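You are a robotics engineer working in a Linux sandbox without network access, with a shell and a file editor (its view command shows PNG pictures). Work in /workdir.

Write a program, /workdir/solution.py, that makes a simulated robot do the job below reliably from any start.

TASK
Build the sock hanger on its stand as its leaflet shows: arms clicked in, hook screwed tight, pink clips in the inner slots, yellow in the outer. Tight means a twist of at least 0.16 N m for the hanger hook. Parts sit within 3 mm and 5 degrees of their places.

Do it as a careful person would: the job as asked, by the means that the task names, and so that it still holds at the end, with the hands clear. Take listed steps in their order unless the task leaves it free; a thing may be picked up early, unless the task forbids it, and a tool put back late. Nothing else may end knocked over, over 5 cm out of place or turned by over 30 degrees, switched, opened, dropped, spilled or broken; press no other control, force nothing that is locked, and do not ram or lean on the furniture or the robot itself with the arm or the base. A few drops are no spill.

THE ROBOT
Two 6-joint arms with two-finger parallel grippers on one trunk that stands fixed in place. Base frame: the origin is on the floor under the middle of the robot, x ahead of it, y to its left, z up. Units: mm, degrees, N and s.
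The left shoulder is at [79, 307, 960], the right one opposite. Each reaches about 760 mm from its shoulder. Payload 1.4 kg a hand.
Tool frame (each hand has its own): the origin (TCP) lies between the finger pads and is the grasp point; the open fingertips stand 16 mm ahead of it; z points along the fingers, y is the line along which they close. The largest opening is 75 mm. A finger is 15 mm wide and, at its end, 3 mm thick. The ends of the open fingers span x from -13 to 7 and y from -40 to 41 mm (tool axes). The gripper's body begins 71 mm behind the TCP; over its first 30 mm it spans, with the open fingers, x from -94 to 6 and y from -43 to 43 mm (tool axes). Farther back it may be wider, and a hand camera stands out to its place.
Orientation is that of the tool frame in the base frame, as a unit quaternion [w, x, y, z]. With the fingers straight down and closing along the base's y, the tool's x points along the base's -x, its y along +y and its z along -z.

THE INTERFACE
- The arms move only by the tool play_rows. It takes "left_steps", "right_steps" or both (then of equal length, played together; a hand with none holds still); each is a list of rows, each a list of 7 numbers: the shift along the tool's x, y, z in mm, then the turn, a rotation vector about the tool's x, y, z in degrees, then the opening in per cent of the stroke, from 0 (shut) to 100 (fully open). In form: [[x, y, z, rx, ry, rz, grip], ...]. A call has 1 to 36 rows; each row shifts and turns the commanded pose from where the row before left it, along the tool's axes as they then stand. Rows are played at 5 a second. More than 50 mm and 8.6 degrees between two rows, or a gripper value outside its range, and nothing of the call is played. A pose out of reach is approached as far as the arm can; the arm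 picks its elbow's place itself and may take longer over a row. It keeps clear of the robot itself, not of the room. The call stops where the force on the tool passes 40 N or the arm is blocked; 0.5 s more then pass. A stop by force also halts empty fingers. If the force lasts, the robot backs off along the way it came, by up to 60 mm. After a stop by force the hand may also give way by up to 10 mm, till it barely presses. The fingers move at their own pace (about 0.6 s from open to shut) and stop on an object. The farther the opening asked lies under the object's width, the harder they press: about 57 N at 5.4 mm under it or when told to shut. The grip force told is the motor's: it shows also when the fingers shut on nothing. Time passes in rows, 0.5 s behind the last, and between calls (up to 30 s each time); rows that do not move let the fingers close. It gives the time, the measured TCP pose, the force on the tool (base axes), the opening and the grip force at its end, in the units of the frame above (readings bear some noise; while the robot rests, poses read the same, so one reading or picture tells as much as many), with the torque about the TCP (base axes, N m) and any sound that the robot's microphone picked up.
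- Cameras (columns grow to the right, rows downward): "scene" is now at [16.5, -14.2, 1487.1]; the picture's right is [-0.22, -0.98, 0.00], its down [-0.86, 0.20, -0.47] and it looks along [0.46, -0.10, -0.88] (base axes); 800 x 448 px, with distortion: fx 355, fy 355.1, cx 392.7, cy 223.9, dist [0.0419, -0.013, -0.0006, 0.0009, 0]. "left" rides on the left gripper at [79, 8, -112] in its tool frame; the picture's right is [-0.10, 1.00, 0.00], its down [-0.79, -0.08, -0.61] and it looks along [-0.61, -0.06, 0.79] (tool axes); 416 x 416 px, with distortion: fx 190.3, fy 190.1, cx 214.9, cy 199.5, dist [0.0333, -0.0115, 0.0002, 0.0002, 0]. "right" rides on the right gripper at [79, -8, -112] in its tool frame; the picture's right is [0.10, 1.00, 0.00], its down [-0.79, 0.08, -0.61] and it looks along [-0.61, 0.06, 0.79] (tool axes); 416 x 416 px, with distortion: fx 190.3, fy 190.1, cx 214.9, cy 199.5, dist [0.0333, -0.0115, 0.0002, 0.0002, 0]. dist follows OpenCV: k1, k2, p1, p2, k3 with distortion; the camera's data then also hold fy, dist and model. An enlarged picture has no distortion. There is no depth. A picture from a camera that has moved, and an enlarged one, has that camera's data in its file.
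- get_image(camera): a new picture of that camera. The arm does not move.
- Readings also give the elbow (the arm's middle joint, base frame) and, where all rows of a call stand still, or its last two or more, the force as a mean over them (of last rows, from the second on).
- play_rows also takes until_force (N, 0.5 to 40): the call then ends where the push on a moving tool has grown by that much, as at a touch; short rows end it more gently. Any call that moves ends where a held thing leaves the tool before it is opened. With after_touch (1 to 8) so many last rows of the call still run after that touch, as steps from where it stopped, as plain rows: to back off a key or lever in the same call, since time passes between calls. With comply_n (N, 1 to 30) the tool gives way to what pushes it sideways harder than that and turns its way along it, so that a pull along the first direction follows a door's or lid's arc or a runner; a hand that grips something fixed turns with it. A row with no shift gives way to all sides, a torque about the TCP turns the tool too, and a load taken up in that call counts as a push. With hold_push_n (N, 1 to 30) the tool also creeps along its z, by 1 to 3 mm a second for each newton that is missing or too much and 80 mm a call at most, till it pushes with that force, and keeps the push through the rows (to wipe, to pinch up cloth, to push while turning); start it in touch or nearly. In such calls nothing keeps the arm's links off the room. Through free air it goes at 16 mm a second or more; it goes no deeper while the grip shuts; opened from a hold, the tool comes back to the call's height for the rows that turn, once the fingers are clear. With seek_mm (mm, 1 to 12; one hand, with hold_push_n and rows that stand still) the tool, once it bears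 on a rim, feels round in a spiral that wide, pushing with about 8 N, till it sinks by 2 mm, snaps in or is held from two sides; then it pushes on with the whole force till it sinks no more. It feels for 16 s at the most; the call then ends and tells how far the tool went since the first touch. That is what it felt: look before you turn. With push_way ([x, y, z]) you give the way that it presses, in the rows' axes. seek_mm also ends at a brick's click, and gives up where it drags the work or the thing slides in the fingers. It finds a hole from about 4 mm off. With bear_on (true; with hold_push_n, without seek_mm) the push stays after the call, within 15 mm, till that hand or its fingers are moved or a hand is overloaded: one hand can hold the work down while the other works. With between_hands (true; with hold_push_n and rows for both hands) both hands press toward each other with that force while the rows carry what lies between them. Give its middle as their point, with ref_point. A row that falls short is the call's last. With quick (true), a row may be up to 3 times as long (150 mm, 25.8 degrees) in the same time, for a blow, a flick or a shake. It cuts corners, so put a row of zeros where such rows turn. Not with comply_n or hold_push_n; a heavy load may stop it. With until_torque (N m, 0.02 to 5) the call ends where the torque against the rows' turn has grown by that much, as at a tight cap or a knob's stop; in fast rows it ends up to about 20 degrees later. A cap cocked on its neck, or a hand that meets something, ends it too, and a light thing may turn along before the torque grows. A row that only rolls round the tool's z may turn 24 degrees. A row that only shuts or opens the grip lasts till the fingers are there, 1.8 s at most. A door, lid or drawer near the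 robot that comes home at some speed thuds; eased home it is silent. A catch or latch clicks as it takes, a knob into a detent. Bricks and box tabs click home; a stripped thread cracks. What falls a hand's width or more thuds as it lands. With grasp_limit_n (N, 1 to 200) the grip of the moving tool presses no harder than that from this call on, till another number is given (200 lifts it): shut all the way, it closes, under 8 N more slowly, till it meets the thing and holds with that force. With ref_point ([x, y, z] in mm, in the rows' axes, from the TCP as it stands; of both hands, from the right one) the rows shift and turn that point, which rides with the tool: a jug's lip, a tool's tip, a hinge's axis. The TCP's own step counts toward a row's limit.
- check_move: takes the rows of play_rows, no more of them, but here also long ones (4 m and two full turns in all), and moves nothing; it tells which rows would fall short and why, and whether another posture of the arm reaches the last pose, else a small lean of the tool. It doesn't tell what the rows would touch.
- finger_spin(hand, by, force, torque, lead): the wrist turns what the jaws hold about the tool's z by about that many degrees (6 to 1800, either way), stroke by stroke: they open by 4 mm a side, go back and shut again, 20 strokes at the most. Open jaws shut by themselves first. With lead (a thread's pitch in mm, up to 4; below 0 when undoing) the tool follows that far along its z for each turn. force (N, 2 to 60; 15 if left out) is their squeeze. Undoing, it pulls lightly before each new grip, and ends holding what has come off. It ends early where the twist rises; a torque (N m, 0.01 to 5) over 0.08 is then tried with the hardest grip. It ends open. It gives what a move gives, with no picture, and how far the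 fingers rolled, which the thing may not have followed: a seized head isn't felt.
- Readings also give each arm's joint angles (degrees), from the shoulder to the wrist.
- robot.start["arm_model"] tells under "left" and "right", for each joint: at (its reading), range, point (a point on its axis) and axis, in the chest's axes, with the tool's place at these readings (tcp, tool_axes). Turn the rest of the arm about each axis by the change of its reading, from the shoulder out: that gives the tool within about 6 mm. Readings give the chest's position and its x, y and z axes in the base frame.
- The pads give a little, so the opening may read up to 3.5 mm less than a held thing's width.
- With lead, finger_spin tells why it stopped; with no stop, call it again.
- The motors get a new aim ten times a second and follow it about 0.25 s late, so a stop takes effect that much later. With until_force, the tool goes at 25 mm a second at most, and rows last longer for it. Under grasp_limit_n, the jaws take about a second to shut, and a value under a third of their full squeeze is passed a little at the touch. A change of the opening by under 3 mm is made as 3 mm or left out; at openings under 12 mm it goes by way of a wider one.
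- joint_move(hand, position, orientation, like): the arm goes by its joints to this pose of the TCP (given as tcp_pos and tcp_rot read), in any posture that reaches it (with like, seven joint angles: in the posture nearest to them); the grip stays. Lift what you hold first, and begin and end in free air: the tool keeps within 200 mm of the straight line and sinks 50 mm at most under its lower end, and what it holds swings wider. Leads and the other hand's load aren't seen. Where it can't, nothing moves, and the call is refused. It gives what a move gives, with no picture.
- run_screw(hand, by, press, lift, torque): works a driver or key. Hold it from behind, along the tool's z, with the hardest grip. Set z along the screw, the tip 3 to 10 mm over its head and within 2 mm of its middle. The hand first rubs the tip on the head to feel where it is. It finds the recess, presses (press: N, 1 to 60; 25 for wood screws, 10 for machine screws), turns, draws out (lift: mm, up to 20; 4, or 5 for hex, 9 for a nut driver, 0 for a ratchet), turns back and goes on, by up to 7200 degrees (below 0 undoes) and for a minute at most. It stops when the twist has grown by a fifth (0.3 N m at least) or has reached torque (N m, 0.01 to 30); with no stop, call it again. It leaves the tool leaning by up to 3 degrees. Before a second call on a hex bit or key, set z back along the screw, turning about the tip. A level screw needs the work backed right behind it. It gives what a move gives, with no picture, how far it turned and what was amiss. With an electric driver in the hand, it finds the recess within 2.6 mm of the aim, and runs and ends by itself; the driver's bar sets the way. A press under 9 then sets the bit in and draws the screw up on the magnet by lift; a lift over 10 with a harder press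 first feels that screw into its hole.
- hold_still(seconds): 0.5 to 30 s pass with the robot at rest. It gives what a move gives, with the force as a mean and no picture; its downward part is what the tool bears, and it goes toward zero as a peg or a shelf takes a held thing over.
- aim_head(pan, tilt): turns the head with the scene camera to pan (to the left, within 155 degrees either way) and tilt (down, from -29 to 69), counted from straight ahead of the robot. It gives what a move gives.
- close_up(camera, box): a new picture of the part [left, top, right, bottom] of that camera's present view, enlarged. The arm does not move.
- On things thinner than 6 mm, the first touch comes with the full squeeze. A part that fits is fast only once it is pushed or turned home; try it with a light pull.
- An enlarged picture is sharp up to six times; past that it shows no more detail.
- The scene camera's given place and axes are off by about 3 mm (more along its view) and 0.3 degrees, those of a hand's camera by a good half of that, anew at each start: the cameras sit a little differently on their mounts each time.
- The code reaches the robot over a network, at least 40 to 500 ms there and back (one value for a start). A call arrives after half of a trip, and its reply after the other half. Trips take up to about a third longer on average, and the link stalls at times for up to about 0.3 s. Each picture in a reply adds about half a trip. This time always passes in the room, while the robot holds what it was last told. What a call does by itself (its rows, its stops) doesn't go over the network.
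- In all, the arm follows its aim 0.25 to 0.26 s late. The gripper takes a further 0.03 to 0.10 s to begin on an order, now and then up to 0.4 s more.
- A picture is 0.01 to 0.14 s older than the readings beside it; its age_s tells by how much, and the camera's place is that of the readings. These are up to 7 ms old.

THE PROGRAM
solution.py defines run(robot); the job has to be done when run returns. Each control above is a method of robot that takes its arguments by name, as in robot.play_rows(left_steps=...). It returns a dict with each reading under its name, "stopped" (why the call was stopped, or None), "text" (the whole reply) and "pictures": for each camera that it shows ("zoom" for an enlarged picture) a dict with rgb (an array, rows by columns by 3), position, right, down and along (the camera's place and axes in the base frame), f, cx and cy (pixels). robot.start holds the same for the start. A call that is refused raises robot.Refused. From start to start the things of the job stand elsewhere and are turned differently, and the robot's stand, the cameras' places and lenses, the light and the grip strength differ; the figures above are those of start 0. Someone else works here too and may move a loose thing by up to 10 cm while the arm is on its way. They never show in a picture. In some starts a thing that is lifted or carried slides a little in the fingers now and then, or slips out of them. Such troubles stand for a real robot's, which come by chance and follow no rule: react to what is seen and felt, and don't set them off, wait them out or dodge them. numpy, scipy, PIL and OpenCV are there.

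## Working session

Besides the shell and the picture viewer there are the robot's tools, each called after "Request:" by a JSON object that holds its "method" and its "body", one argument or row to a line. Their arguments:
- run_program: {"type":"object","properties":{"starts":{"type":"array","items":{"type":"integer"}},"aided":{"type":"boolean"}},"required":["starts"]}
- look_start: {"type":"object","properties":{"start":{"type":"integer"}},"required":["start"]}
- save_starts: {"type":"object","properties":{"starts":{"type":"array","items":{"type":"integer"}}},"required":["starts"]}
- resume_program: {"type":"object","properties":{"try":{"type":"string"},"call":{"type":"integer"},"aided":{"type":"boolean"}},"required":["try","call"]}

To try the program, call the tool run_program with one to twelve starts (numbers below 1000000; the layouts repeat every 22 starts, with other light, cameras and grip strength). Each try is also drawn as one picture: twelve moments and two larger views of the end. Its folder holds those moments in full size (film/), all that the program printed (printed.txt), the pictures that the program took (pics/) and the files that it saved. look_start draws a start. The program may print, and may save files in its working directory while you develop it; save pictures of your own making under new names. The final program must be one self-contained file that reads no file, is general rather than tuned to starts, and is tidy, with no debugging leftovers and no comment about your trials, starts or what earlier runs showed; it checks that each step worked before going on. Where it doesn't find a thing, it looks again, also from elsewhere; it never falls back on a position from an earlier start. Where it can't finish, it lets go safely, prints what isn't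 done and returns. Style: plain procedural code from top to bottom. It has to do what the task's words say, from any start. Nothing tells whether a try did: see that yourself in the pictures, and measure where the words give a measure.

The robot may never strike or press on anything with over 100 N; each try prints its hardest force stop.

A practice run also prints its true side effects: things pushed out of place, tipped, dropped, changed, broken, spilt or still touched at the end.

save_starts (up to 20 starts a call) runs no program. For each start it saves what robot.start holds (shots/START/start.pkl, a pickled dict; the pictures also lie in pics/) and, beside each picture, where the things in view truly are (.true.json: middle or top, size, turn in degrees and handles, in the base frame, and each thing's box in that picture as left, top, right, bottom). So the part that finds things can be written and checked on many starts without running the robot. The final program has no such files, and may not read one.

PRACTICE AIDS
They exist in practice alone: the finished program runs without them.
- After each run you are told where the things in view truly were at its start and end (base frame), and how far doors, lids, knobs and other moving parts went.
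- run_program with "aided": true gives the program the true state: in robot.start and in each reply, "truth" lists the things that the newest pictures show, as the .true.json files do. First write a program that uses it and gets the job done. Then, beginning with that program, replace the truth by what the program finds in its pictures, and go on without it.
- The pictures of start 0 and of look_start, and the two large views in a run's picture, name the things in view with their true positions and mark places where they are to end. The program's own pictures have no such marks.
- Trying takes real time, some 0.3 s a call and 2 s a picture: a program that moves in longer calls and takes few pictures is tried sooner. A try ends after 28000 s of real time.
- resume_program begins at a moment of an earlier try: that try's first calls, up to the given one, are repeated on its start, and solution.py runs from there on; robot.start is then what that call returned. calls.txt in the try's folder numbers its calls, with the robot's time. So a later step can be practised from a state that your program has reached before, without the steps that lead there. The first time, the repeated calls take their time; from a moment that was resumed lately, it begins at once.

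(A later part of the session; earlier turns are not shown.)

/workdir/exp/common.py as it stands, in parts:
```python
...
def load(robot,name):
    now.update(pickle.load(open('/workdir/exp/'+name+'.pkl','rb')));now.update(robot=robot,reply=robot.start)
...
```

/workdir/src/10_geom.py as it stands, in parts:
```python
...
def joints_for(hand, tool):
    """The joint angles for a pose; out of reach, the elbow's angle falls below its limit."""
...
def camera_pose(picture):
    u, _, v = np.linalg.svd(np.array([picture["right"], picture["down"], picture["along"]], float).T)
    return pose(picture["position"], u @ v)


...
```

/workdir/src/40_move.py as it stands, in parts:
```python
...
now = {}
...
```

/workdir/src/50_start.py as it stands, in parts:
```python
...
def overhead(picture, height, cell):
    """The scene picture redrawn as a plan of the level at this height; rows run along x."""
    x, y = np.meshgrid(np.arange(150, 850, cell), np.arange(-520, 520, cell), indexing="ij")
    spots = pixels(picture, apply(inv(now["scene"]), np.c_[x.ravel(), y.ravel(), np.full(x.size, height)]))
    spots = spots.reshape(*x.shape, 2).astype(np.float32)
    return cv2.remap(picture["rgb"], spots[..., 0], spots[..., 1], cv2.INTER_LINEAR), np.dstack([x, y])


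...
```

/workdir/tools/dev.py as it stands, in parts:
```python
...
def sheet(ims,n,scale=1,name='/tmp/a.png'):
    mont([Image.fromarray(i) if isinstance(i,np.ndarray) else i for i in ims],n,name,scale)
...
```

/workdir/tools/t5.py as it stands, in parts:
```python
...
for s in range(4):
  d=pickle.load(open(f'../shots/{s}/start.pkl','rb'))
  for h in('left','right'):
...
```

```bash
cd /workdir; cat exp/common.py tools/dev.py tools/build.sh tools/lay.py; echo ------; cat exp/m2.py; echo -----; cat exp/m3.py; echo ----; cat exp/m5.py; echo ----; cat exp/m6.py; echo ---; cat exp/m8.py
```

```text
import pickle,os,time
np.set_printoptions(precision=2,suppress=True,linewidth=170)
def extra(r):
    return [l for l in r['text'].split('\n') if l and not l.startswith(('left_','right_','clock','chest','head','left joints','right joints'))]
def show(h,tag='',T=None):
    r=now['reply'];W=where(h)
    print(tag,h[0],'t',r['clock'],W[:3,3],'' if T is None else np.r_[W[:3,3]-T[:3,3],rotvec(W@inv(T))],'F',force(h),r[h+'_ft_torque'],'op',opening(h),r[h+'_finger_force'],r['stopped'] or '',extra(r) or '')
def save(name):
    pickle.dump({k:v for k,v in now.items() if k!='robot'},open('/workdir/exp/'+name+'.pkl','wb'))
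def load(robot,name):
    now.update(pickle.load(open('/workdir/exp/'+name+'.pkl','rb')));now.update(robot=robot,reply=robot.start)
shots=[]
def snap(cam,P,r,tag=''):
    C=eye_of(cam);pts=apply(inv(C),np.array(P,float)+np.vstack([np.eye(3),-np.eye(3)])*r)
    p=close_up(cam,pts,2);shots.append((tag,p,C,{h:(where(h),opening(h)) for h in HANDS},cam))
    pickle.dump(shots,open('shots.pkl','wb'));return p
def draw(p,m,X,cover=(),scale=2,im=None,col=(255,0,0)):
    if im is None:im=cv2.resize(p['rgb'],None,fx=scale,fy=scale,interpolation=cv2.INTER_CUBIC)
    for u in in_sight(p,m,X,cover)[1]:
        cv2.circle(im,tuple(int(v) for v in((u+.5)*scale-.5)*16),12,col,-1,cv2.LINE_AA,4)
    return im
_sight=sight;_n=[0]
def sight(camera,shape,guesses,reach,give,cover=(),focus=None):
    f=_sight(camera,shape,guesses,reach,give,cover,focus);_n[0]+=1
    if 'picture' in f:
        im=draw(f['picture'],shape,f['view'],f['cover']);cv2.putText(im,f"{_n[0]} {f['share']:.2f} {f['count']}",(5,30),0,1,(0,255,0),2)
        cv2.imwrite(f'fit{_n[0]:03d}.jpg',im[:,:,::-1])
    print('   fit',_n[0],camera,round(f['share'],2),f['count'],between(guesses[0],f['frame']))
    return f
import glob,json,pickle,sys,time,os
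for _f in sorted(glob.glob('/workdir/src/*.py')): exec(compile(open(_f).read(),_f,'exec'))
from PIL import Image
sys.path.insert(0,'/workdir/tools')
from mont import mont
np.set_printoptions(precision=2,suppress=True,linewidth=170)
def loadpic(f):
    p=json.load(open(f.replace('.png','.json')))
    p['rgb']=cv2.imread(f)[:,:,::-1].copy()
    return p
def draw(p,m,X,cover=(),scale=2,im=None,col=(255,0,0)):
    if im is None:im=cv2.resize(p['rgb'],None,fx=scale,fy=scale,interpolation=cv2.INTER_CUBIC)
    for u in in_sight(p,m,X,cover)[1]:
        cv2.circle(im,tuple(int(v) for v in((u+.5)*scale-.5)*16),12,col,-1,cv2.LINE_AA,4)
    return im
def sheet(ims,n,scale=1,name='/tmp/a.png'):
    mont([Image.fromarray(i) if isinstance(i,np.ndarray) else i for i in ims],n,name,scale)
import inspect
def defaults(fn):return {k:v.default for k,v in inspect.signature(fn).parameters.items() if v.default is not inspect._empty}
_ns=[];_mode=[None,0]
def edge(start,end,first,second,curved=False):
    start,end=np.array(start,float),np.array(end,float);n=max(1,round(size(end-start)/1.2))
    if _mode[0]=='rec':_ns.append(n)
    if _mode[0]=='play':n=_ns[_mode[1]];_mode[1]+=1
    return [[*(start+(end-start)*(i+.5)/n),*unit(end-start),*first,*second,curved] for i in range(n)]
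def bundle(fn,par,free,obs,Xs,spans,sig=None,psig=3):
    """obs: (picture, group, args, cover, pre) ; view = pre@Xs[group]"""
    X0=list(Xs);par=dict(par);p0=dict(par);nf=len(free);D=np.zeros((len(Xs),6));sig=np.array(sig if sig is not None else [[10]*6]*len(Xs),float)
    for span in spans:
        cache={};A=[];b=[];w=[]
        for p,g,args,cover,pre in obs:
            if args not in cache:
                _ns.clear();_mode[0]='rec';m=fn(*args,**par);J=[]
                for k in free:
                    _mode[:]=['play',0];J.append((fn(*args,**{**par,k:par[k]+.01})[0][:,:3]-m[0][:,:3]))
                _mode[0]=None;cache[args]=m,J
            m,J=cache[args];X=pre@nudged(X0[g],D[g])
            rows,spots,nn=in_sight(p,m,X,cover)
            if len(rows)<5:continue
            off,wt=nearest_edges(p,spots,nn,span);P=m[0][rows,:3]
            a=np.zeros((len(rows),nf+6*len(Xs)))
            for i,j in enumerate(J):a[:,i]=((pixels(p,apply(X,P+j[rows]))-spots)*nn).sum(1)/.01
            for i,d in enumerate(np.eye(6)*.01):a[:,nf+6*g+i]=((pixels(p,apply(pre@nudged(X0[g],D[g]+d),P))-spots)*nn).sum(1)/.01
            A.append(a);b.append(off);w.append(wt)
        A=np.vstack(A);b=np.concatenate(b);w=np.concatenate(w);K=1/np.r_[[psig]*nf,sig.ravel()]**2;cur=np.r_[[par[k]-p0[k] for k in free],D.ravel()];c=np.zeros(len(K))
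        for k in range(10):
            t=.5*w/(1+((A@c-b)/(max(.5,span/4)*(3 if k<3 else 1)))**2)
            c=np.linalg.solve(A.T@(A*t[:,None])+np.diag(K),A.T@(t*b)-K*cur)
        for k,v in zip(free,c):par[k]+=v
        D+=c[nf:].reshape(-1,6)
    print({k:round(float(v),2) for k,v in par.items()},'share',np.mean((abs(A@c-b)<1)&(w>.15)).round(2))
    return par,[nudged(X,d) for X,d in zip(X0,D)],D
#!/bin/bash
# build.sh [experiment.py]
cd /workdir; cat src/*.py "$@" > solution.py; python3 -m py_compile solution.py && wc -l solution.py
exec(open('/workdir/tools/dev.py').read())
H=pickle.load(open('tools/hubs.pkl','rb'))
def truth(s):
    out=[]
    for f in glob.glob(f'shots/{s}/pics/*.true.json'):
        for t in json.load(open(f))['things']:
            if not any(t['name']==o['name'] and t['centre']==o['centre'] for o in out):out.append(t)
    return out
def layout(s):
    T=truth(s);e=np.array([16,-14,1487.]);hub=e+(H[s]-e)*(1487-809.5)/(1487-815)
    hub=spin({1:15,7:15,10:45,12:45}.get(s,30),hub)
    C=[t for t in T if 'clip' in t['name']];yaw=C[0]['yaw'];P=np.array([t['centre'] for t in C]);L=apply(spin(-yaw),P)
    pts=[(x,y) for x in(L[:,0].min(),L[:,0].max()) for y in L[:,1].min()+44*np.arange(6)]
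    block=spin(yaw,apply(spin(yaw),(*np.mean(pts,0),720)))
    return hub,block,T
if __name__=='__main__':
  for s in range(22):
    hub,block,T=layout(s);clips=apply(block,[(x,y,0) for x in(-22,22) for y in np.arange(-110,111,44)])
    best=[];leg=[]
    for k in range(6):
        A=hub@spin(60*k);l=apply(inv(A),clips);best.append(np.hypot(np.clip(l[:,0]-136,0,None)+np.clip(-l[:,0],0,None),np.clip(abs(l[:,1]+1.5)-10.5,0,None)).min()-6.5)
        for x in(76,125):
            b=apply(inv(block),apply(A,(x,0,0)));leg.append(max(abs(b[0])-44,abs(b[1])-132))
    print(s,hub[:2,3].round(0),'nearest clip',np.hypot(*(clips-hub[:3,3])[:,:2].T).min().round(0),'bar-head gap',np.sort(best)[:2].round(0),'slot-block',np.sort(leg)[:3].round(0),len([t for t in T if 'clip' in t['name']]),[(t['centre'],t['yaw'],t['tilt'],t['size']) for t in T if 'hook' in t['name']])
------
def grip_on(F,x,z,hd,tilt):
    T=F@tool_pose((x,0,z),hd,tilt);return T@pose((-5.5 if tilt>0 else 6 if tilt<0 else 0,0,-16))
def run(robot):
    get_ready(robot);save('s7');h='left';hub=now['hub'];print(now['errors'],len(open('../../exp/m2.py').read()))
    for c,k,gx,tilt in(((402,273),-1,28,25),((370,237),0,34,25)):
        A=spin(-41,(*c,738))@pose((-75.5,1.5,-.35));G=grip_on(EYE,gx,1.5,0,tilt);now['width'][h]=28
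        move(h,raised(A@G,120),raised(A@G,25));settle(h,raised(A@G,25))
        A=sight(h,ARM,[A],6,(4,4,3,1,1,3),focus=column(oblong(15,90,-12,9),-10,9))['frame']
        move(h,A@G,pace=10);settle(h,A@G);set_width(h,0);show(h,'grip',A@G)
        move(h,raised(A@G,40),pace=15);move(h,raised(A@G,140))
        held=inv(where(h))@sight(h,ARM,[where(h)@inv(G)],4,(3,.5,3,1,3,1),focus=column(oblong(15,60,-6,6),-10,9))['frame']
        P=hub@spin(60*k);T=P@inv(held);print('reserve',reserve(h,T))
        move(h,raised(T,60),raised(T,16));settle(h,raised(T,16));show(h,'above',raised(T,16))
        for i in range(2):
            Af=sight(h,ARM,[where(h)@held],2,(1,.5,1,.5,1,.5),focus=column(oblong(15,60,-6,6),-10,9))['frame'];held=inv(where(h))@Af
            Hf=sight(h,HUB,[hub],4,(3,3,3,.5,.5,1),placed(ARM,Af)[1])['frame']
            T=Hf@spin(60*k)@inv(held);print('rel',between(Hf@spin(60*k),Af))
            settle(h,raised(T,14),.4)
        snap(h,hub[:3,3],40,'above')
        for i in range(13):
            play(h,[np.r_[where(h)[:3,:3].T@(0,0,-2.5),0,0,0],np.zeros(6)]);show(h,i,T)
            if i%4==3:snap(h,hub[:3,3],40,'down')
            if now['reply']['stopped'] or force(h)[2]>30:break
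        play(h,[np.r_[where(h)[:3,:3].T@(0,0,4),0,0,0],np.zeros(6)]);show(h,'up',T)
        play(h,[np.r_[where(h)[:3,:3].T@(0,0,4),0,0,0],np.zeros(6)]);show(h,'up',T)
        set_width(h,18);show(h,'open',T)
        move(h,raised(T,40),pace=15)
        Hf=sight(h,HUB,[hub],4,(3,3,3,.5,.5,1),placed(ARM,P)[1])['frame'];Af=sight(h,ARM,[P],5,(3,3,3,2,2,2),placed(HUB,hub)[1])['frame'];print('seat',between(Hf@spin(60*k),Af))
        move(h,pose((-80,30,60))@T)
-----
def run(robot):
    load(robot,'s7');h='left';hub=now['hub'];now['width'][h]=0;T=where(h);P=hub@spin(-60)
    show(h,'start',T)
    for n in(15,20,25,30):
        play(h,[np.zeros(6)]*8,hold_push_n=n,push_way=[float(v) for v in where(h)[:3,:3].T@(0,0,-1)]);show(h,n,T)
        if 'click' in now['reply']['text']:break
    print(now['reply']['text'])
    for i in range(3):
        play(h,[np.r_[where(h)[:3,:3].T@(0,0,4),0,0,0],np.zeros(6)]);show(h,'up',T)
    set_width(h,18);show(h,'open',T)
    move(h,raised(T,40),pace=15)
    Hf=sight(h,HUB,[hub],4,(3,3,3,.5,.5,1),placed(ARM,P)[1])['frame'];Af=sight(h,ARM,[P],5,(3,3,3,2,2,2),placed(HUB,hub)[1])['frame'];print('seat',between(Hf@spin(-60),Af))
----
log=[]
def run(robot):
    load(robot,'s7');h='left';hub=now['hub'];now['width'][h]=70
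    yaw=bearing(hub[:3,0])-52;z=16.5;tw=-3;total=0
    def tool(hd,z):return tool_pose(hub[:3,3]+(0,0,z+9),hd,35)@pose((0,0,-8))
    def state(tag):
        nonlocal tw,z
        Kg=spin(yaw,hub[:3,3]+(0,0,z))
        f=_sight(h,HUB,[hub@spin(tw+d) for d in(0,-5,5)],4,(3,3,3,2,2,5),placed(HOOK,Kg)[1]+placed(ARM,hub@spin(tw-60))[1]);Hf=f['frame']
        Kg=Hf@spin(yaw-bearing(Hf[:3,0]),(0,0,z))
        g=_sight(h,HOOK,[Kg,Kg@spin(10),Kg@spin(-10)],2,(.05,.05,3,.05,.05,8));Kf=g['frame'];tw=between(hub,Hf)[5];z=between(Hf,Kf)[2]
        r=now['reply']
        print(tag,total,'hub %.2f'%f['share'],between(hub,Hf)[3:].round(1),'hook %.2f'%g['share'],between(Hf,Kf)[[2,5]].round(1),'hd %.0f'%bearing(-where(h)[:3,0]),force(h),r[h+'_ft_torque'][2],r['stopped'] or '',extra(r) or '')
        return bearing(Kf[:3,0])
    hd=-80
    for stroke in range(30):
        set_width(h,70,rest=3)
        top=max(a for a in range(-40,41,5) if abs(wrap(yaw-a,180))<=40)
        move(h,*[tool(a,z) for a in np.linspace(hd,top,12)[1:]]);settle(h,tool(top,z));hd=top
        set_width(h,0)
        while hd>-80:
            d=min(60,hd+80) if z>10.6 else 10
            move(h,*[tool(hd-d*j/10,z) for j in range(1,11)]);hd-=d;yaw-=d;total+=d
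            yaw=state(stroke)
            if 'crack' in now['reply']['text'] or abs(tw)>14:break
        if abs(tw)>14 or 'crack' in now['reply']['text']:break
    set_width(h,70);state('end')
----
def run(robot):
    load(robot,'s7');hub=now['hub'];now['width']['left']=70
    T=where('left');move('left',nudged(T,[0,0,-60,0,0,0]),raised(nudged(T,[0,0,-60,0,0,0]),60),rest_pose('left'))
    h='right';P=hub@spin(-60+5)
    for c,x in(((424,-115),76),((441,-156),125)):
        C=spin(-68,(*c,801));now['width'][h]=30;tilt=52
        G=tool_pose((0,0,3),68+12,tilt)@pose((-5.5,0,-16))
        move(h,raised(C@G,100),raised(C@G,30));settle(h,raised(C@G,30))
        C=sight(h,CLIP,[C],8,(4,4,3,2,2,5))['frame']
        move(h,C@G,pace=10);settle(h,C@G);C2=sight(h,CLIP,[C],3,(2,2,2,2,2,5))['frame'];set_width(h,0);show(h,'grip',C@G)
        move(h,raised(C@G,40),pace=10);show(h,'up');move(h,raised(C@G,100))
        held=inv(where(h))@sight(h,CLIP,[where(h)@inv(G)],4,(2,.5,2,1,4,5))['frame']
        def tool(P,y,z):return P@pose((x,y,9+z))@inv(held)
        print(reserve(h,tool(P,0,0)),reserve(h,tool(P,-30,85)),joints_for(h,tool(P,0,0)))
        move(h,tool(P,-30,85),tool(P,-30,5));settle(h,tool(P,-30,5))
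        for y in(-20,-14):
            Cf=sight(h,CLIP,[where(h)@held],2,(1,.5,1,1,2,3))['frame'];held=inv(where(h))@Cf
            P=sight(h,ARM,[P,P@spin(3),P@spin(-3)],5,(3,3,3,1,1,3),placed(CLIP,Cf)[1],focus=column(oblong(45,136,-12,9),0,9))['frame']
            print('rel',between(P,Cf));settle(h,tool(P,y,5),.5)
        for y in(-10,-6,-3,0,1):
            move(h,tool(P,y,5),pace=4);show(h,y,tool(P,0,0))
        Cf=sight(h,CLIP,[where(h)@held],2,(1,.5,1,1,2,3),placed(ARM,P)[1])['frame']
        P=sight(h,ARM,[P,P@spin(3),P@spin(-3)],5,(3,3,3,1,1,3),placed(CLIP,Cf)[1],focus=column(oblong(45,136,-12,9),0,9))['frame'];print('rel',between(P,Cf))
        move(h,tool(P,0,1.5),pace=3);show(h,'down',tool(P,0,0));set_width(h,26)
        move(h,tool(P,0,30),pace=10)
        Cf=sight(h,CLIP,[P@pose((x,0,9))],4,(2,2,2,3,3,8),placed(ARM,P)[1])['frame']
        P=sight(h,ARM,[P,P@spin(3),P@spin(-3)],5,(3,3,3,1,1,3),placed(CLIP,Cf)[1],focus=column(oblong(45,136,-12,9),0,9))['frame'];print('seat',between(P,Cf))
        snap(h,apply(P,(x,0,9)),20,'seat')
        move(h,tool(P,0,90))
---
def run(robot):
    load(robot,'s7');h='left';now['width'][h]=0;now['width']['right']=75
    move('right',rest_pose('right'))
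    B=spin(-68,(514,-102,720))
    for y,d in((-40,50),(-75,60)):
        T=B@tool_pose((-55,y,12),25,40)@pose((0,0,-16));print(reserve(h,T))
        move(h,raised(T,150),raised(T,30),T);settle(h,T,1)
        for i in range(1,d//10+2):
            move(h,pose(B[:3,0]*10*i)@T,pace=5);show(h,i)
        move(h,pose(B[:3,0]*(10*i-20))@T,raised(pose(B[:3,0]*(10*i-20))@T,150))
        B=pose(B[:3,0]*45)@B
    move(h,rest_pose(h))
```

View /workdir/start0/pics/000_scene.png

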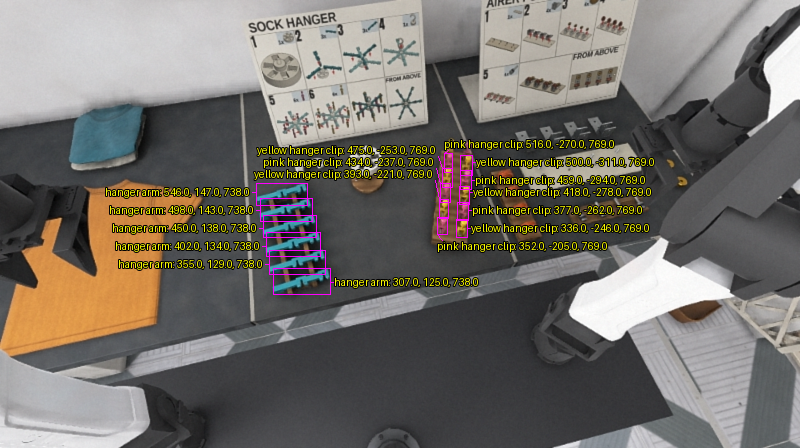

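```bash
cd /workdir; cat tools/mont.py; ls shots/0 shots/0/pics; cat > tools/p1.py <<'E'
exec(open('/workdir/tools/dev.py').read())
ims=[]
for s in range(22):
    st=pickle.load(open(f'shots/{s}/start.pkl','rb'));p=st['pictures']['scene']
    now['scene']=camera_pose(p)
    im,_=overhead(p,740,2.0)
    im=im[::-1,::-1].copy()
    cv2.putText(im,str(s),(5,25),0,.9,(255,0,0),2)
    ims.append(im)
sheet(ims[:12],3,1,'/tmp/a.png');sheet(ims[12:],3,1,'/tmp/b.png')
E
python3 tools/p1.py
```

```text
import sys
from PIL import Image, ImageDraw
def mont(fs,n,name,scale=1.0,label=True):
    ims=[Image.open(f).convert('RGB') if isinstance(f,str) else f for f in fs]
    ims=[im.resize((int(im.width*scale),int(im.height*scale)),Image.LANCZOS) for im in ims]
    w=max(i.width for i in ims);h=max(i.height for i in ims)
    m=Image.new('RGB',(w*n,h*((len(ims)+n-1)//n)))
    for i,im in enumerate(ims):
        m.paste(im,((i%n)*w,(i//n)*h))
        if label and isinstance(fs[i],str):
            ImageDraw.Draw(m).text(((i%n)*w+3,(i//n)*h+3),'/'.join(fs[i].split('/')[-3:]),fill=(255,0,0))
    m.save(name)
if __name__=='__main__':
    mont(sys.argv[4:],int(sys.argv[2]),sys.argv[1],float(sys.argv[3]))
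shots/0:
pics
start.pkl

shots/0/pics:
000_left.json
000_left.png
000_left.true.json
000_right.json
000_right.png
000_right.true.json
000_scene.json
000_scene.png
000_scene.true.json
```

View /tmp/a.png

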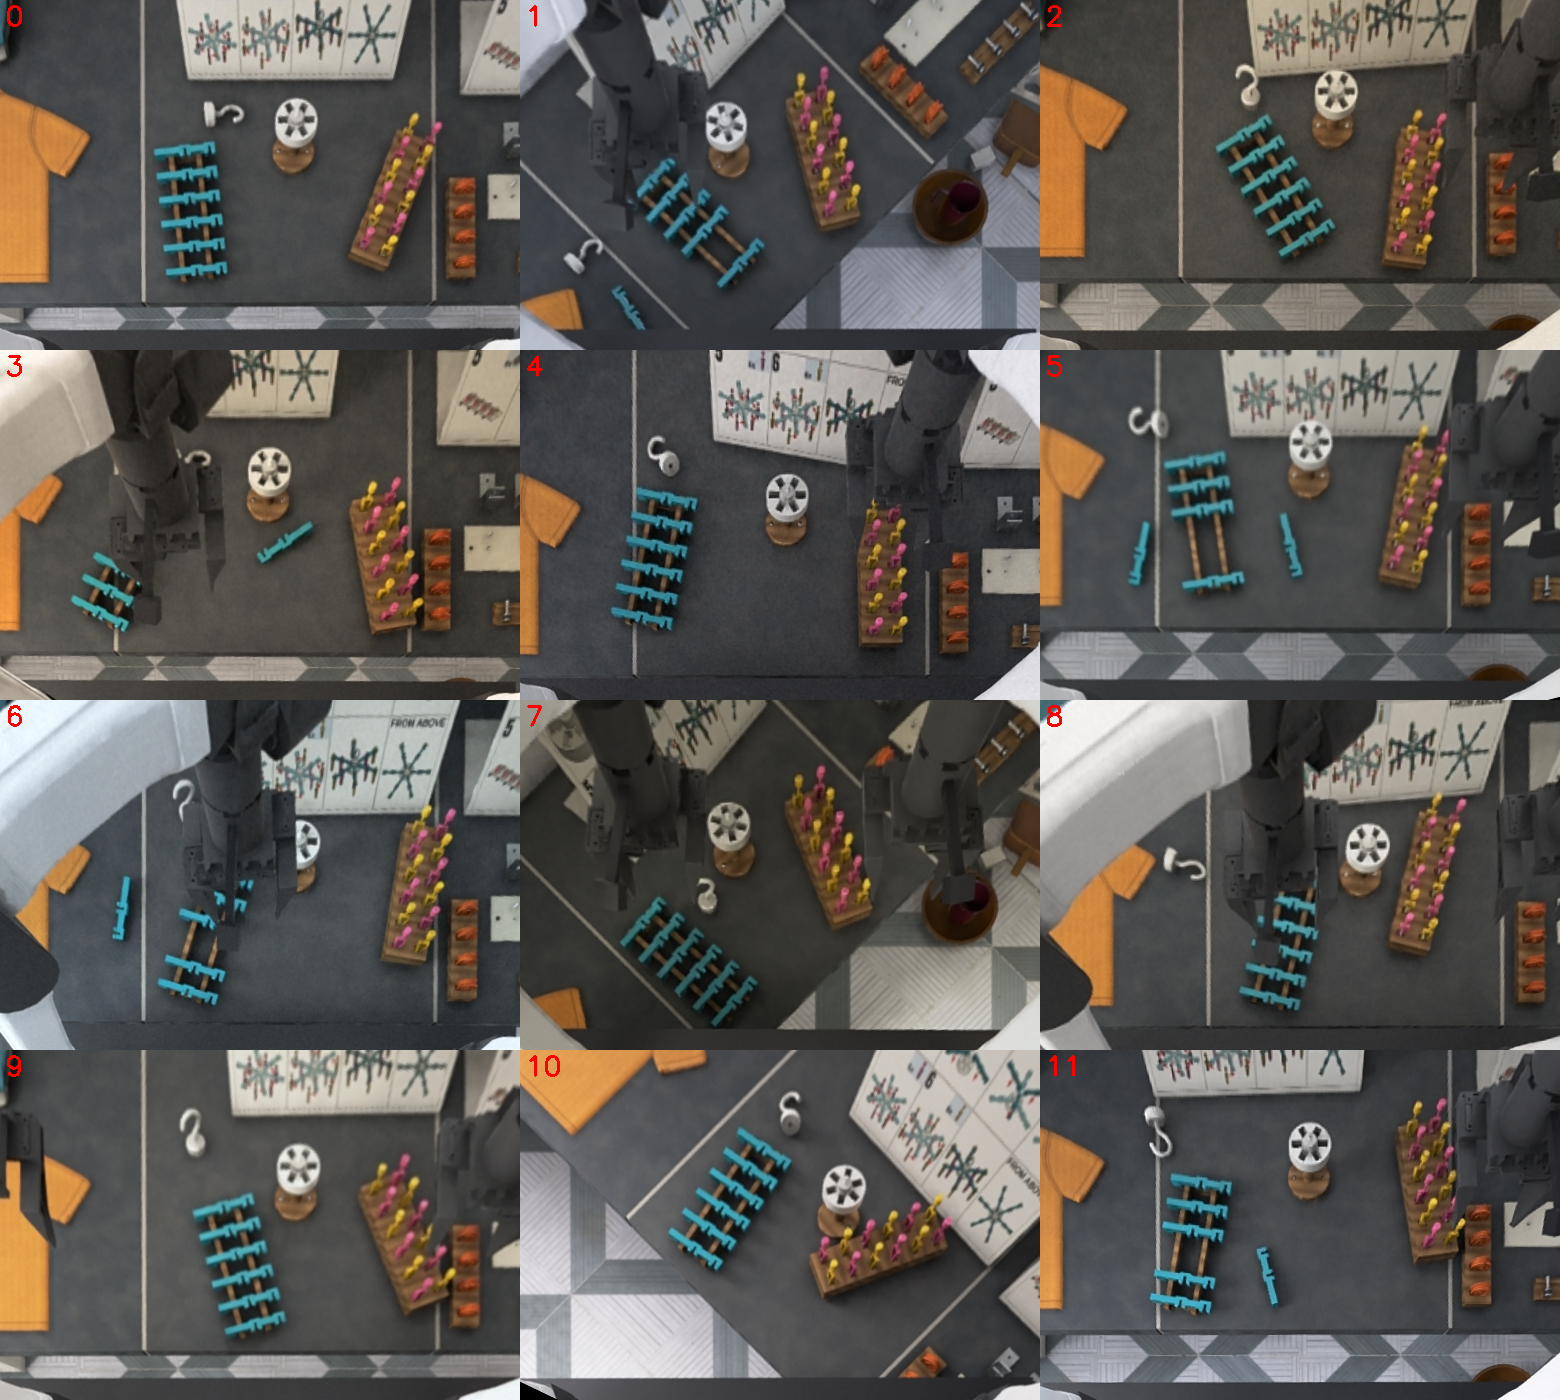

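View /tmp/b.png

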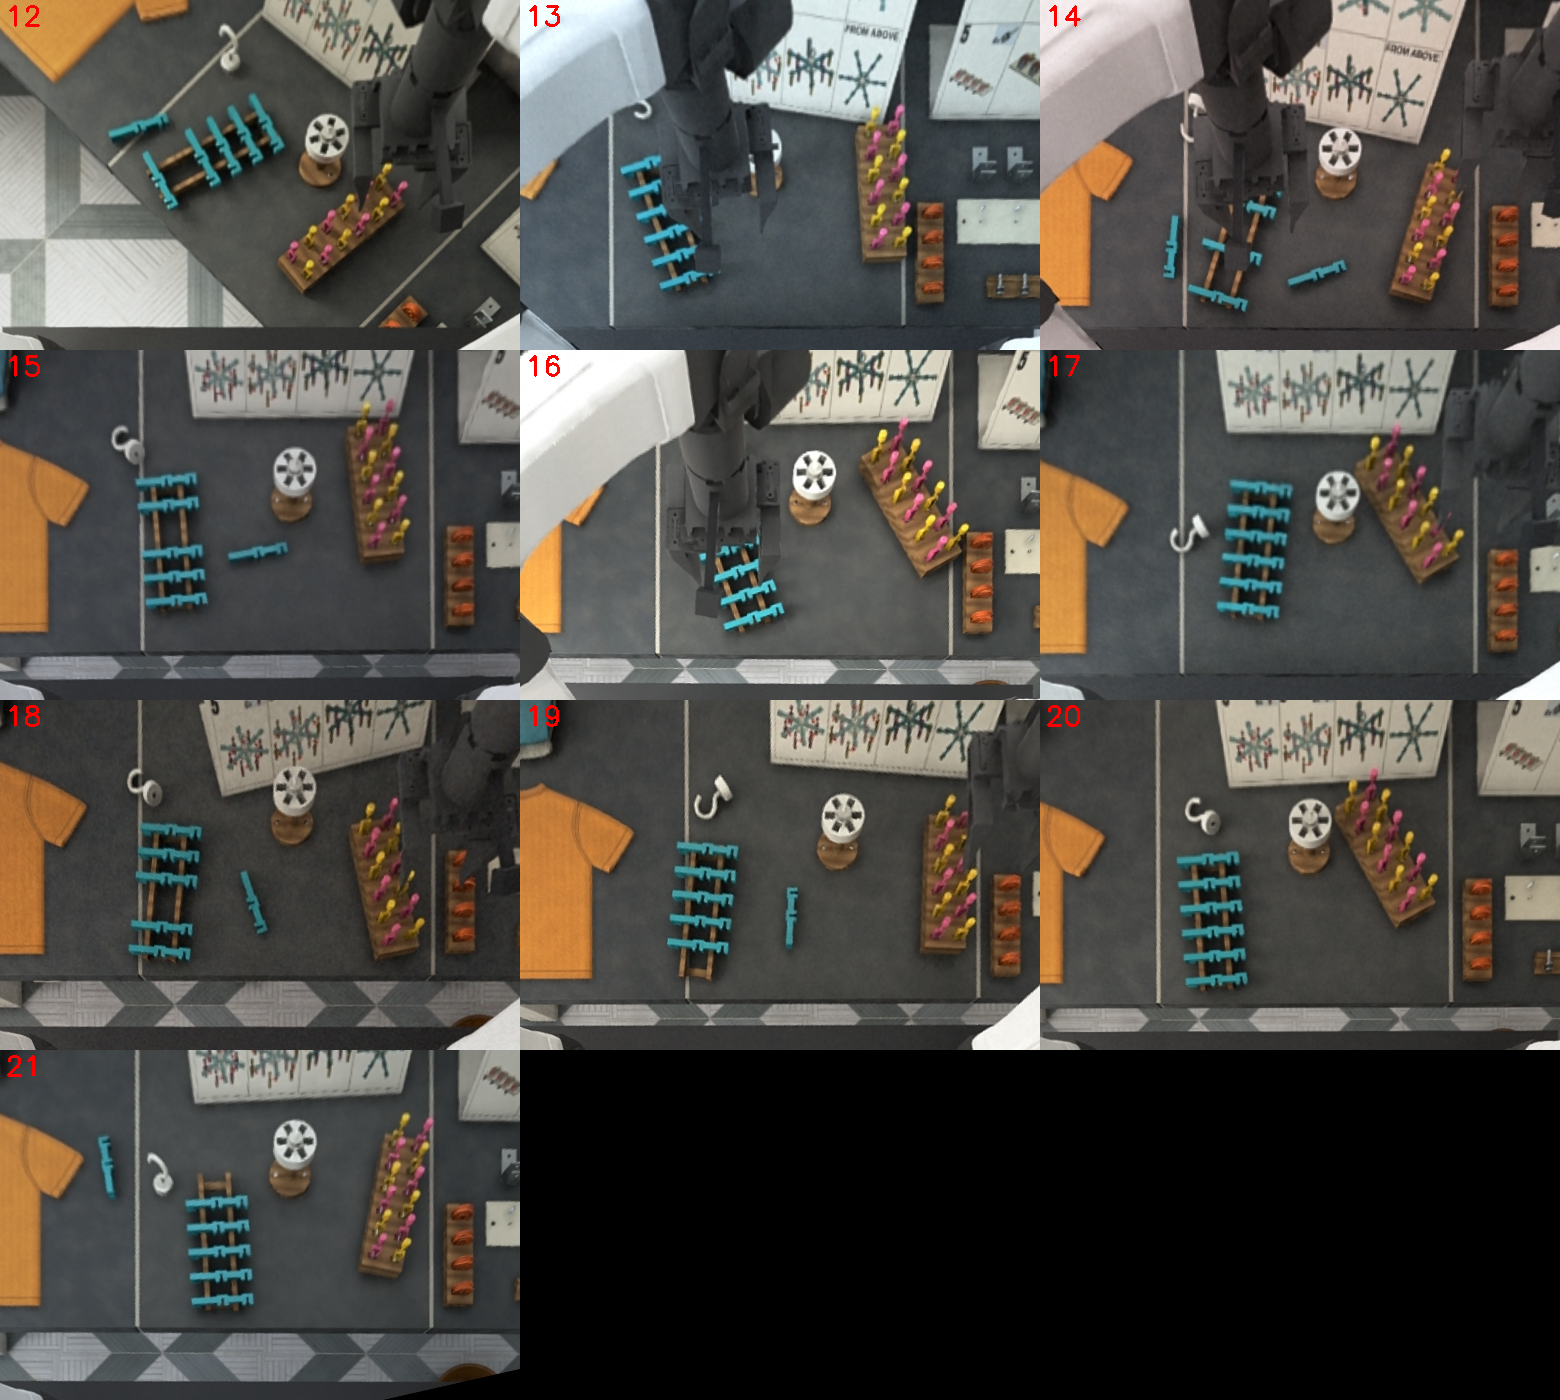

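```bash
cd /workdir; cat exp/m7.py; echo ----; cat exp/m9.py; echo ---; ls -t tools | head; cat tools/e5.py; echo ---; cat tools/t9.py | head -40; ls runs
```

```text
def run(robot):
    start=robot.start
    now.update(robot=robot, reply=start, lens=start["pictures"], width={h: 75 for h in HANDS},errors={h: USUAL_ERRORS for h in HANDS})
    rng=np.random.default_rng(0);log=[]
    for h,T in(('left',tool_pose((500,100,900),-30,25)),('right',tool_pose((600,-40,930),40,50)),('right',tool_pose((380,-200,920),0,10))):
        cmd=read_pose(now['reply'],h) if not any(l[0]==h for l in log) else cmd
        def go(steps):
            nonlocal cmd
            play(h,steps)
            for s in steps:cmd=nudged(cmd,s)
            log.append((h,cmd,read_pose(now['reply'],h),len(steps),now['reply']['clock'],now['reply'][h+'_joint angles'],now['reply'][h+'_tcp_rot']))
        go(steps_along(cmd,[T],40,8)+[np.zeros(6)])
        for i in range(40):
            s=rng.choice([1.5,4,10]);N=nudged(cmd if i%5 else T,np.r_[rng.normal(size=3)*s,rng.normal(size=3)*s*.15])
            go(steps_along(cmd,[N],12,8)+[np.zeros(6)]*int(rng.integers(0,2)))
            if i%8==0:go([np.zeros(6)]*3)
        go(steps_along(cmd,[rest_pose(h)],40,8))
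    pickle.dump(log,open('log.pkl','wb'))
----
def run(robot):
    load(robot,'s7');h='left';now['width'][h]=30;now['width']['right']=75
    move('right',rest_pose('right'));now['reply']=robot.aim_head(pan=10,tilt=50);now['scene']=camera_pose(robot.get_image(camera='scene')['pictures']['scene'])
    for T in(pose((380,120,1150),rot((0,0,0))@rot((0,-40,0))@rot((0,0,-90))@np.diag([-1.,1,-1]))@EYE,tool_pose((400,0,1120),-90,60),pose((400,0,1150),rot((0,50,0))@rot((0,0,-90))@rot((0,-60,0))@np.diag([-1.,1,-1])),pose((400,0,1150),rot((0,-50,0))@rot((0,0,-90))@rot((0,-10,0))@np.diag([-1.,1,-1]))):
        print(reserve(h,T))
        if reserve(h,T)>5:move(h,T,rest=2);snap('scene',apply(T,(0,0,-90)),150,'hand')
    move(h,rest_pose(h))
---
p1.py
t10.py
t9.py
t8.py
lay.py
t7.py
t6.py
clipfit.py
hookfit.py
shots.py
def run(robot):
    init(robot)
    h='left'
    A=pose((355,129,738),rot((0,0,-85)))
    for yaw,tilt in((-85,-25),(-5,-20),(0,10),(-130,0)):
        R=toolR(yaw,tilt);c=np.array([79,8,-112.]);al=np.array([-.61,-.06,.79])
        P=app(A,(25,0,10));U=pose(P-R@(c+al*190),R);print(ik(h,U))
        go(h,U,wait=2);show(h)
        p=pic(h)
    for yaw,tilt in((-85,-25),(-5,-25),(0,10),(-130,0),(-40,25)):
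        R=toolR(yaw,tilt);al=unit([-.25,-.06,.97])
        P=app(A,(20,0,10));U=pose(P-R@(c+al*185),R);print(ik(h,U))
        go(h,U,wait=2);show(h)
        lookat(h,P-[0,0,5],150);lookat(h,app(A,(-3,0,5)),50);lookat(h,app(A,(50,0,5)),50);lookat(h,app(A,(-50,0,0)),50)
    go(h,pose((350,200,950),toolR(-20,0)),wait=2);pic(h);go(h,S.cmd[h],grip=50,wait=4);pic(h);go(h,S.cmd[h],grip=0,wait=4);pic(h)
    go(h,pose((400,100,960),toolR(-30,55)),grip=100,wait=4)
    for g in(100,50,0):
        go(h,S.cmd[h],grip=g,wait=4);show(h);zoom(h,(215,220),160);zoom(h,(215,230),360)
    go('right',pose((400,-100,960),toolR(30,55)),grip=100,wait=4);h='right'
    for g in(100,50,0):
        go(h,S.cmd[h],grip=g,wait=4);show(h);zoom(h,(215,220),160);zoom(h,(215,230),360)
    go('left',pose((330,80,900),toolR(-90,0)),grip=100,wait=4);show('left')
    go('right',pose((250,-330,950),toolR(0,0)),grip=100,wait=4)
    lookat('scene',[330,80,1000],330)
    go('left',pose((450,120,880),toolR(-20,30)),grip=100,wait=4);show('left')
    lookat('scene',[400,150,950],330)
---
exec(open('/workdir/tools/dev.py').read())
S=pickle.load(open('runs/024_start7/shots.pkl','rb'));ims=[]
for tag,p,C,W,cam in S:
    im=(255*(p['rgb']/255.)**.55).astype(np.uint8);V=inv(C)@W['left'][0];op=W['left'][1]
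    def box(P,col):
        u=pixels(p,apply(V,P)).astype(np.int32);cv2.polylines(im,[cv2.convexHull(u)],True,col,1)
    outline = [(5.5, 16, 2.8), (-6, 16, 2.8), (6, -11, 8), (-30, -11, 8), (8, -62, 26), (-90, -62, 26), (-75, -45, 18)]
    for s in(1,-1):box([(x, s * (op / 2 + y), z) for x, z, thick in outline for y in (0, thick)],(255,0,0))
    box(column(oblong(-94,8,-45,45),-101,-62),(0,255,0));box(column(circle(36,16)-(44,0),-200,-101),(0,255,255))
    box(apply(pose((79,8,-112),(0,-37.7,0)),column(oblong(-15,15,-15,15),-28,2)),(255,255,0));ims.append(im)
sheet(ims,2,1)
002_start1
004_start0
005_start0
006_start0
007_start0
008_start0
009_start0
010_start0
011_start0
011_start2
012_start12
012_start13
012_start18
012_start21
012_start5
012_start7
013_start7
014_start7
015_start7
016_start7
017_start7
018_start7
019_start7
020_start7
021_start3
021_start7
022_start3
023_start7
024_start7
```

```bash
cd /workdir; ls runs/023_start7 runs/022_start3 runs/021_start3| head -30; cat > tools/p2.py <<'E'
exec(open('/workdir/tools/dev.py').read())
for f in glob.glob('runs/02[123]_*/log.pkl'):
    L=pickle.load(open(f,'rb'));print(f,len(L))
    rows=[]
    for a,b in zip(L,L[1:]):
        if a[0]!=b[0]:continue
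        h=a[0];dc=joints_for(h,b[1])-joints_for(h,a[1]);e=joints_for(h,b[2])-joints_for(h,b[1]);dr=joints_for(h,b[2])-joints_for(h,a[2])
        rows.append((dc,e,dr,b[2][:3,3]-b[1][:3,3],b[3]))
    for r in rows[:34]:print(r[0],r[1],r[3],r[4])
    break
E
python3 tools/p2.py
```

```text
runs/021_start3:
calls.txt
film
film.png
log.pkl
pics
printed.txt
solution.py

runs/022_start3:
calls.txt
film
film.png
log.pkl
pics
printed.txt
solution.py

runs/023_start7:
calls.txt
film
film.png
pics
printed.txt
solution.py
runs/022_start3/log.pkl 141
[-0.28  0.96 -1.57  1.07  0.74 -2.22] [ 0.07 -0.41  0.48 -0.3   0.02  0.61] [-1.02 -0.63  0.99] 2
[0. 0. 0. 0. 0. 0.] [ 0.06 -0.38  0.45 -0.29  0.02  0.61] [-0.92 -0.63  0.99] 3
[ 1.46 -3.01  3.86 -4.35  0.18  1.74] [-0.13  0.1   0.14  0.19 -0.1  -0.4 ] [-0.87  1.66 -1.85] 3
[ 0.58  2.4  -5.69  4.89 -0.2   0.66] [-0.15 -0.74  1.12 -0.9   0.06 -0.33] [0.05 1.92 0.96] 2
[-0.08  0.24 -0.18 -0.23 -0.07  0.14] [-0.03 -0.47  0.67 -0.45  0.22 -0.08] [-0.3   1.24  0.72] 1
[ 0.55 -0.08 -0.03  0.41  0.37  0.35] [ 0.02 -0.28  0.41 -0.32  0.09 -0.23] [-0.12  0.4   0.41] 2
[-2.39 -0.22  3.7  -2.83 -2.05 -1.69] [-0.03 -0.05 -0.13  0.41  0.28  0.19] [-0.54  1.3   0.64] 2
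[-0.83  1.17 -2.48  4.61 -2.08 -3.72] [-0.04 -0.26  0.22 -0.43  0.24  0.14] [1.28 0.49 1.22] 2
[ 0.39 -1.21  2.24 -1.76 -0.37  0.2 ] [-0.09  0.32 -0.13  0.29  0.44 -0.02] [ 0.02  2.22 -2.15] 2
[ 1.64 -4.55  6.82 -4.26  0.99 -0.93] [-0.13  0.51 -0.35  0.54 -0.07  0.17] [-0.65  1.08 -2.64] 2
[0. 0. 0. 0. 0. 0.] [-0.12  0.49 -0.3   0.51 -0.07  0.17] [-0.75  1.08 -2.74] 3
[-0.22  1.1  -0.37 -0.2  -0.8   1.07] [-0.13 -0.05  0.09  0.12  0.08 -0.4 ] [-0.06  1.82 -0.25] 2
[-1.85  1.83 -4.17  1.26  1.69  3.9 ] [ 0.02 -0.27  0.41 -0.37 -0.09 -0.31] [-0.26 -0.14  0.32] 3
[-0.35  0.03  0.05 -0.16 -0.02 -0.07] [ 0.01 -0.09  0.03 -0.1  -0.16 -0.25] [ 0.19 -0.5   0.66] 1
[-0.21  3.01 -2.13  1.54  1.3   0.09] [-0.05 -0.58  0.77 -0.64 -0.12 -0.23] [-0.24  0.39  1.27] 3
[ 0.05  0.21 -0.34  0.18 -0.21  0.18] [-0.18 -0.31  0.27 -0.25 -0.06 -0.32] [0.75 1.42 1.36] 2
[-0.04  0.41 -0.49 -0.16 -0.   -0.22] [-0.16 -0.1  -0.09  0.13 -0.09 -0.26] [0.58 1.18 1.2 ] 1
[ 1.42 -2.63  0.54  0.45  0.37  0.35] [-0.03  0.03  0.25 -0.17 -0.08 -0.26] [-0.37  0.36 -1.41] 3
[-0.23  0.   -0.26  0.46 -0.4  -0.41] [-0.02  0.03  0.23 -0.33  0.25  0.08] [ 0.56  0.68 -1.11] 2
[0. 0. 0. 0. 0. 0.] [-0.03  0.02  0.21 -0.29  0.22 -0.04] [ 0.56  0.78 -1.01] 3
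[-0.07 -0.25  0.55 -0.36  0.28  0.11] [-0.1   0.11 -0.15  0.14 -0.09 -0.06] [ 0.31  0.58 -0.2 ] 1
[ 0.02 -0.38  0.52 -0.39  0.22 -0.03] [-0.16  0.16  0.17  0.05 -0.21 -0.09] [-0.74  1.18 -2.2 ] 1
[-0.46  0.28  0.76 -0.25 -0.96  0.96] [-0.05  0.03 -0.37  0.31  0.3  -0.31] [1.08 1.21 1.42] 1
[ 0.78  0.74 -1.28  0.06  0.9  -0.5 ] [-0.   -0.22 -0.04  0.15  0.01  0.13] [-0.22  0.04  1.82] 2
[ 1.11  1.61 -0.49 -1.06  0.91  2.28] [-0.12 -0.56  0.59 -0.13 -0.42 -0.38] [-1.5   0.78  1.54] 3
[ 0.62 -0.56  1.34 -1.51  0.3   2.02] [-0.04 -0.1   0.39  0.06 -0.06 -0.31] [-1.63  1.26 -1.31] 2
[-0.13  0.09 -0.45  0.35 -1.14 -0.17] [-0.07 -0.07  0.32 -0.15  0.38 -0.14] [ 0.04  2.04 -1.01] 2
[-0.44 -0.1   1.6  -0.93 -0.2  -0.64] [ 0.05 -0.06  0.27 -0.1   0.5   0.46] [-0.54  0.96 -0.91] 1
[0. 0. 0. 0. 0. 0.] [0.04 0.01 0.15 0.06 0.47 0.45] [-0.64  1.06 -1.01] 3
[ 0.12 -0.79 -1.69  2.23  1.91 -2.27] [-0.06  0.34  0.   -0.13  0.01  0.26] [ 0.26  0.25 -2.63] 3
[ 0.01 -0.37  0.58 -0.31 -0.12 -0.3 ] [-0.14  0.07  0.24 -0.14  0.03  0.11] [-0.12  1.37 -1.72] 2
[ 1.84 -1.06 -1.39  2.43 -0.85  2.09] [-0.08  0.18  0.32 -0.41  0.14 -0.28] [ 0.66  1.13 -2.73] 3
[ 0.36  1.1  -3.73  1.65 -0.75  1.28] [ 0.   -0.1   0.14 -0.38  0.49 -0.35] [1.65 1.   0.45] 3
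[-1.27 -3.86  6.46 -4.48 -0.87 -0.32] [ 0.02  0.09  0.13 -0.05  0.28  0.01] [-0.12  0.79 -1.43] 2
```

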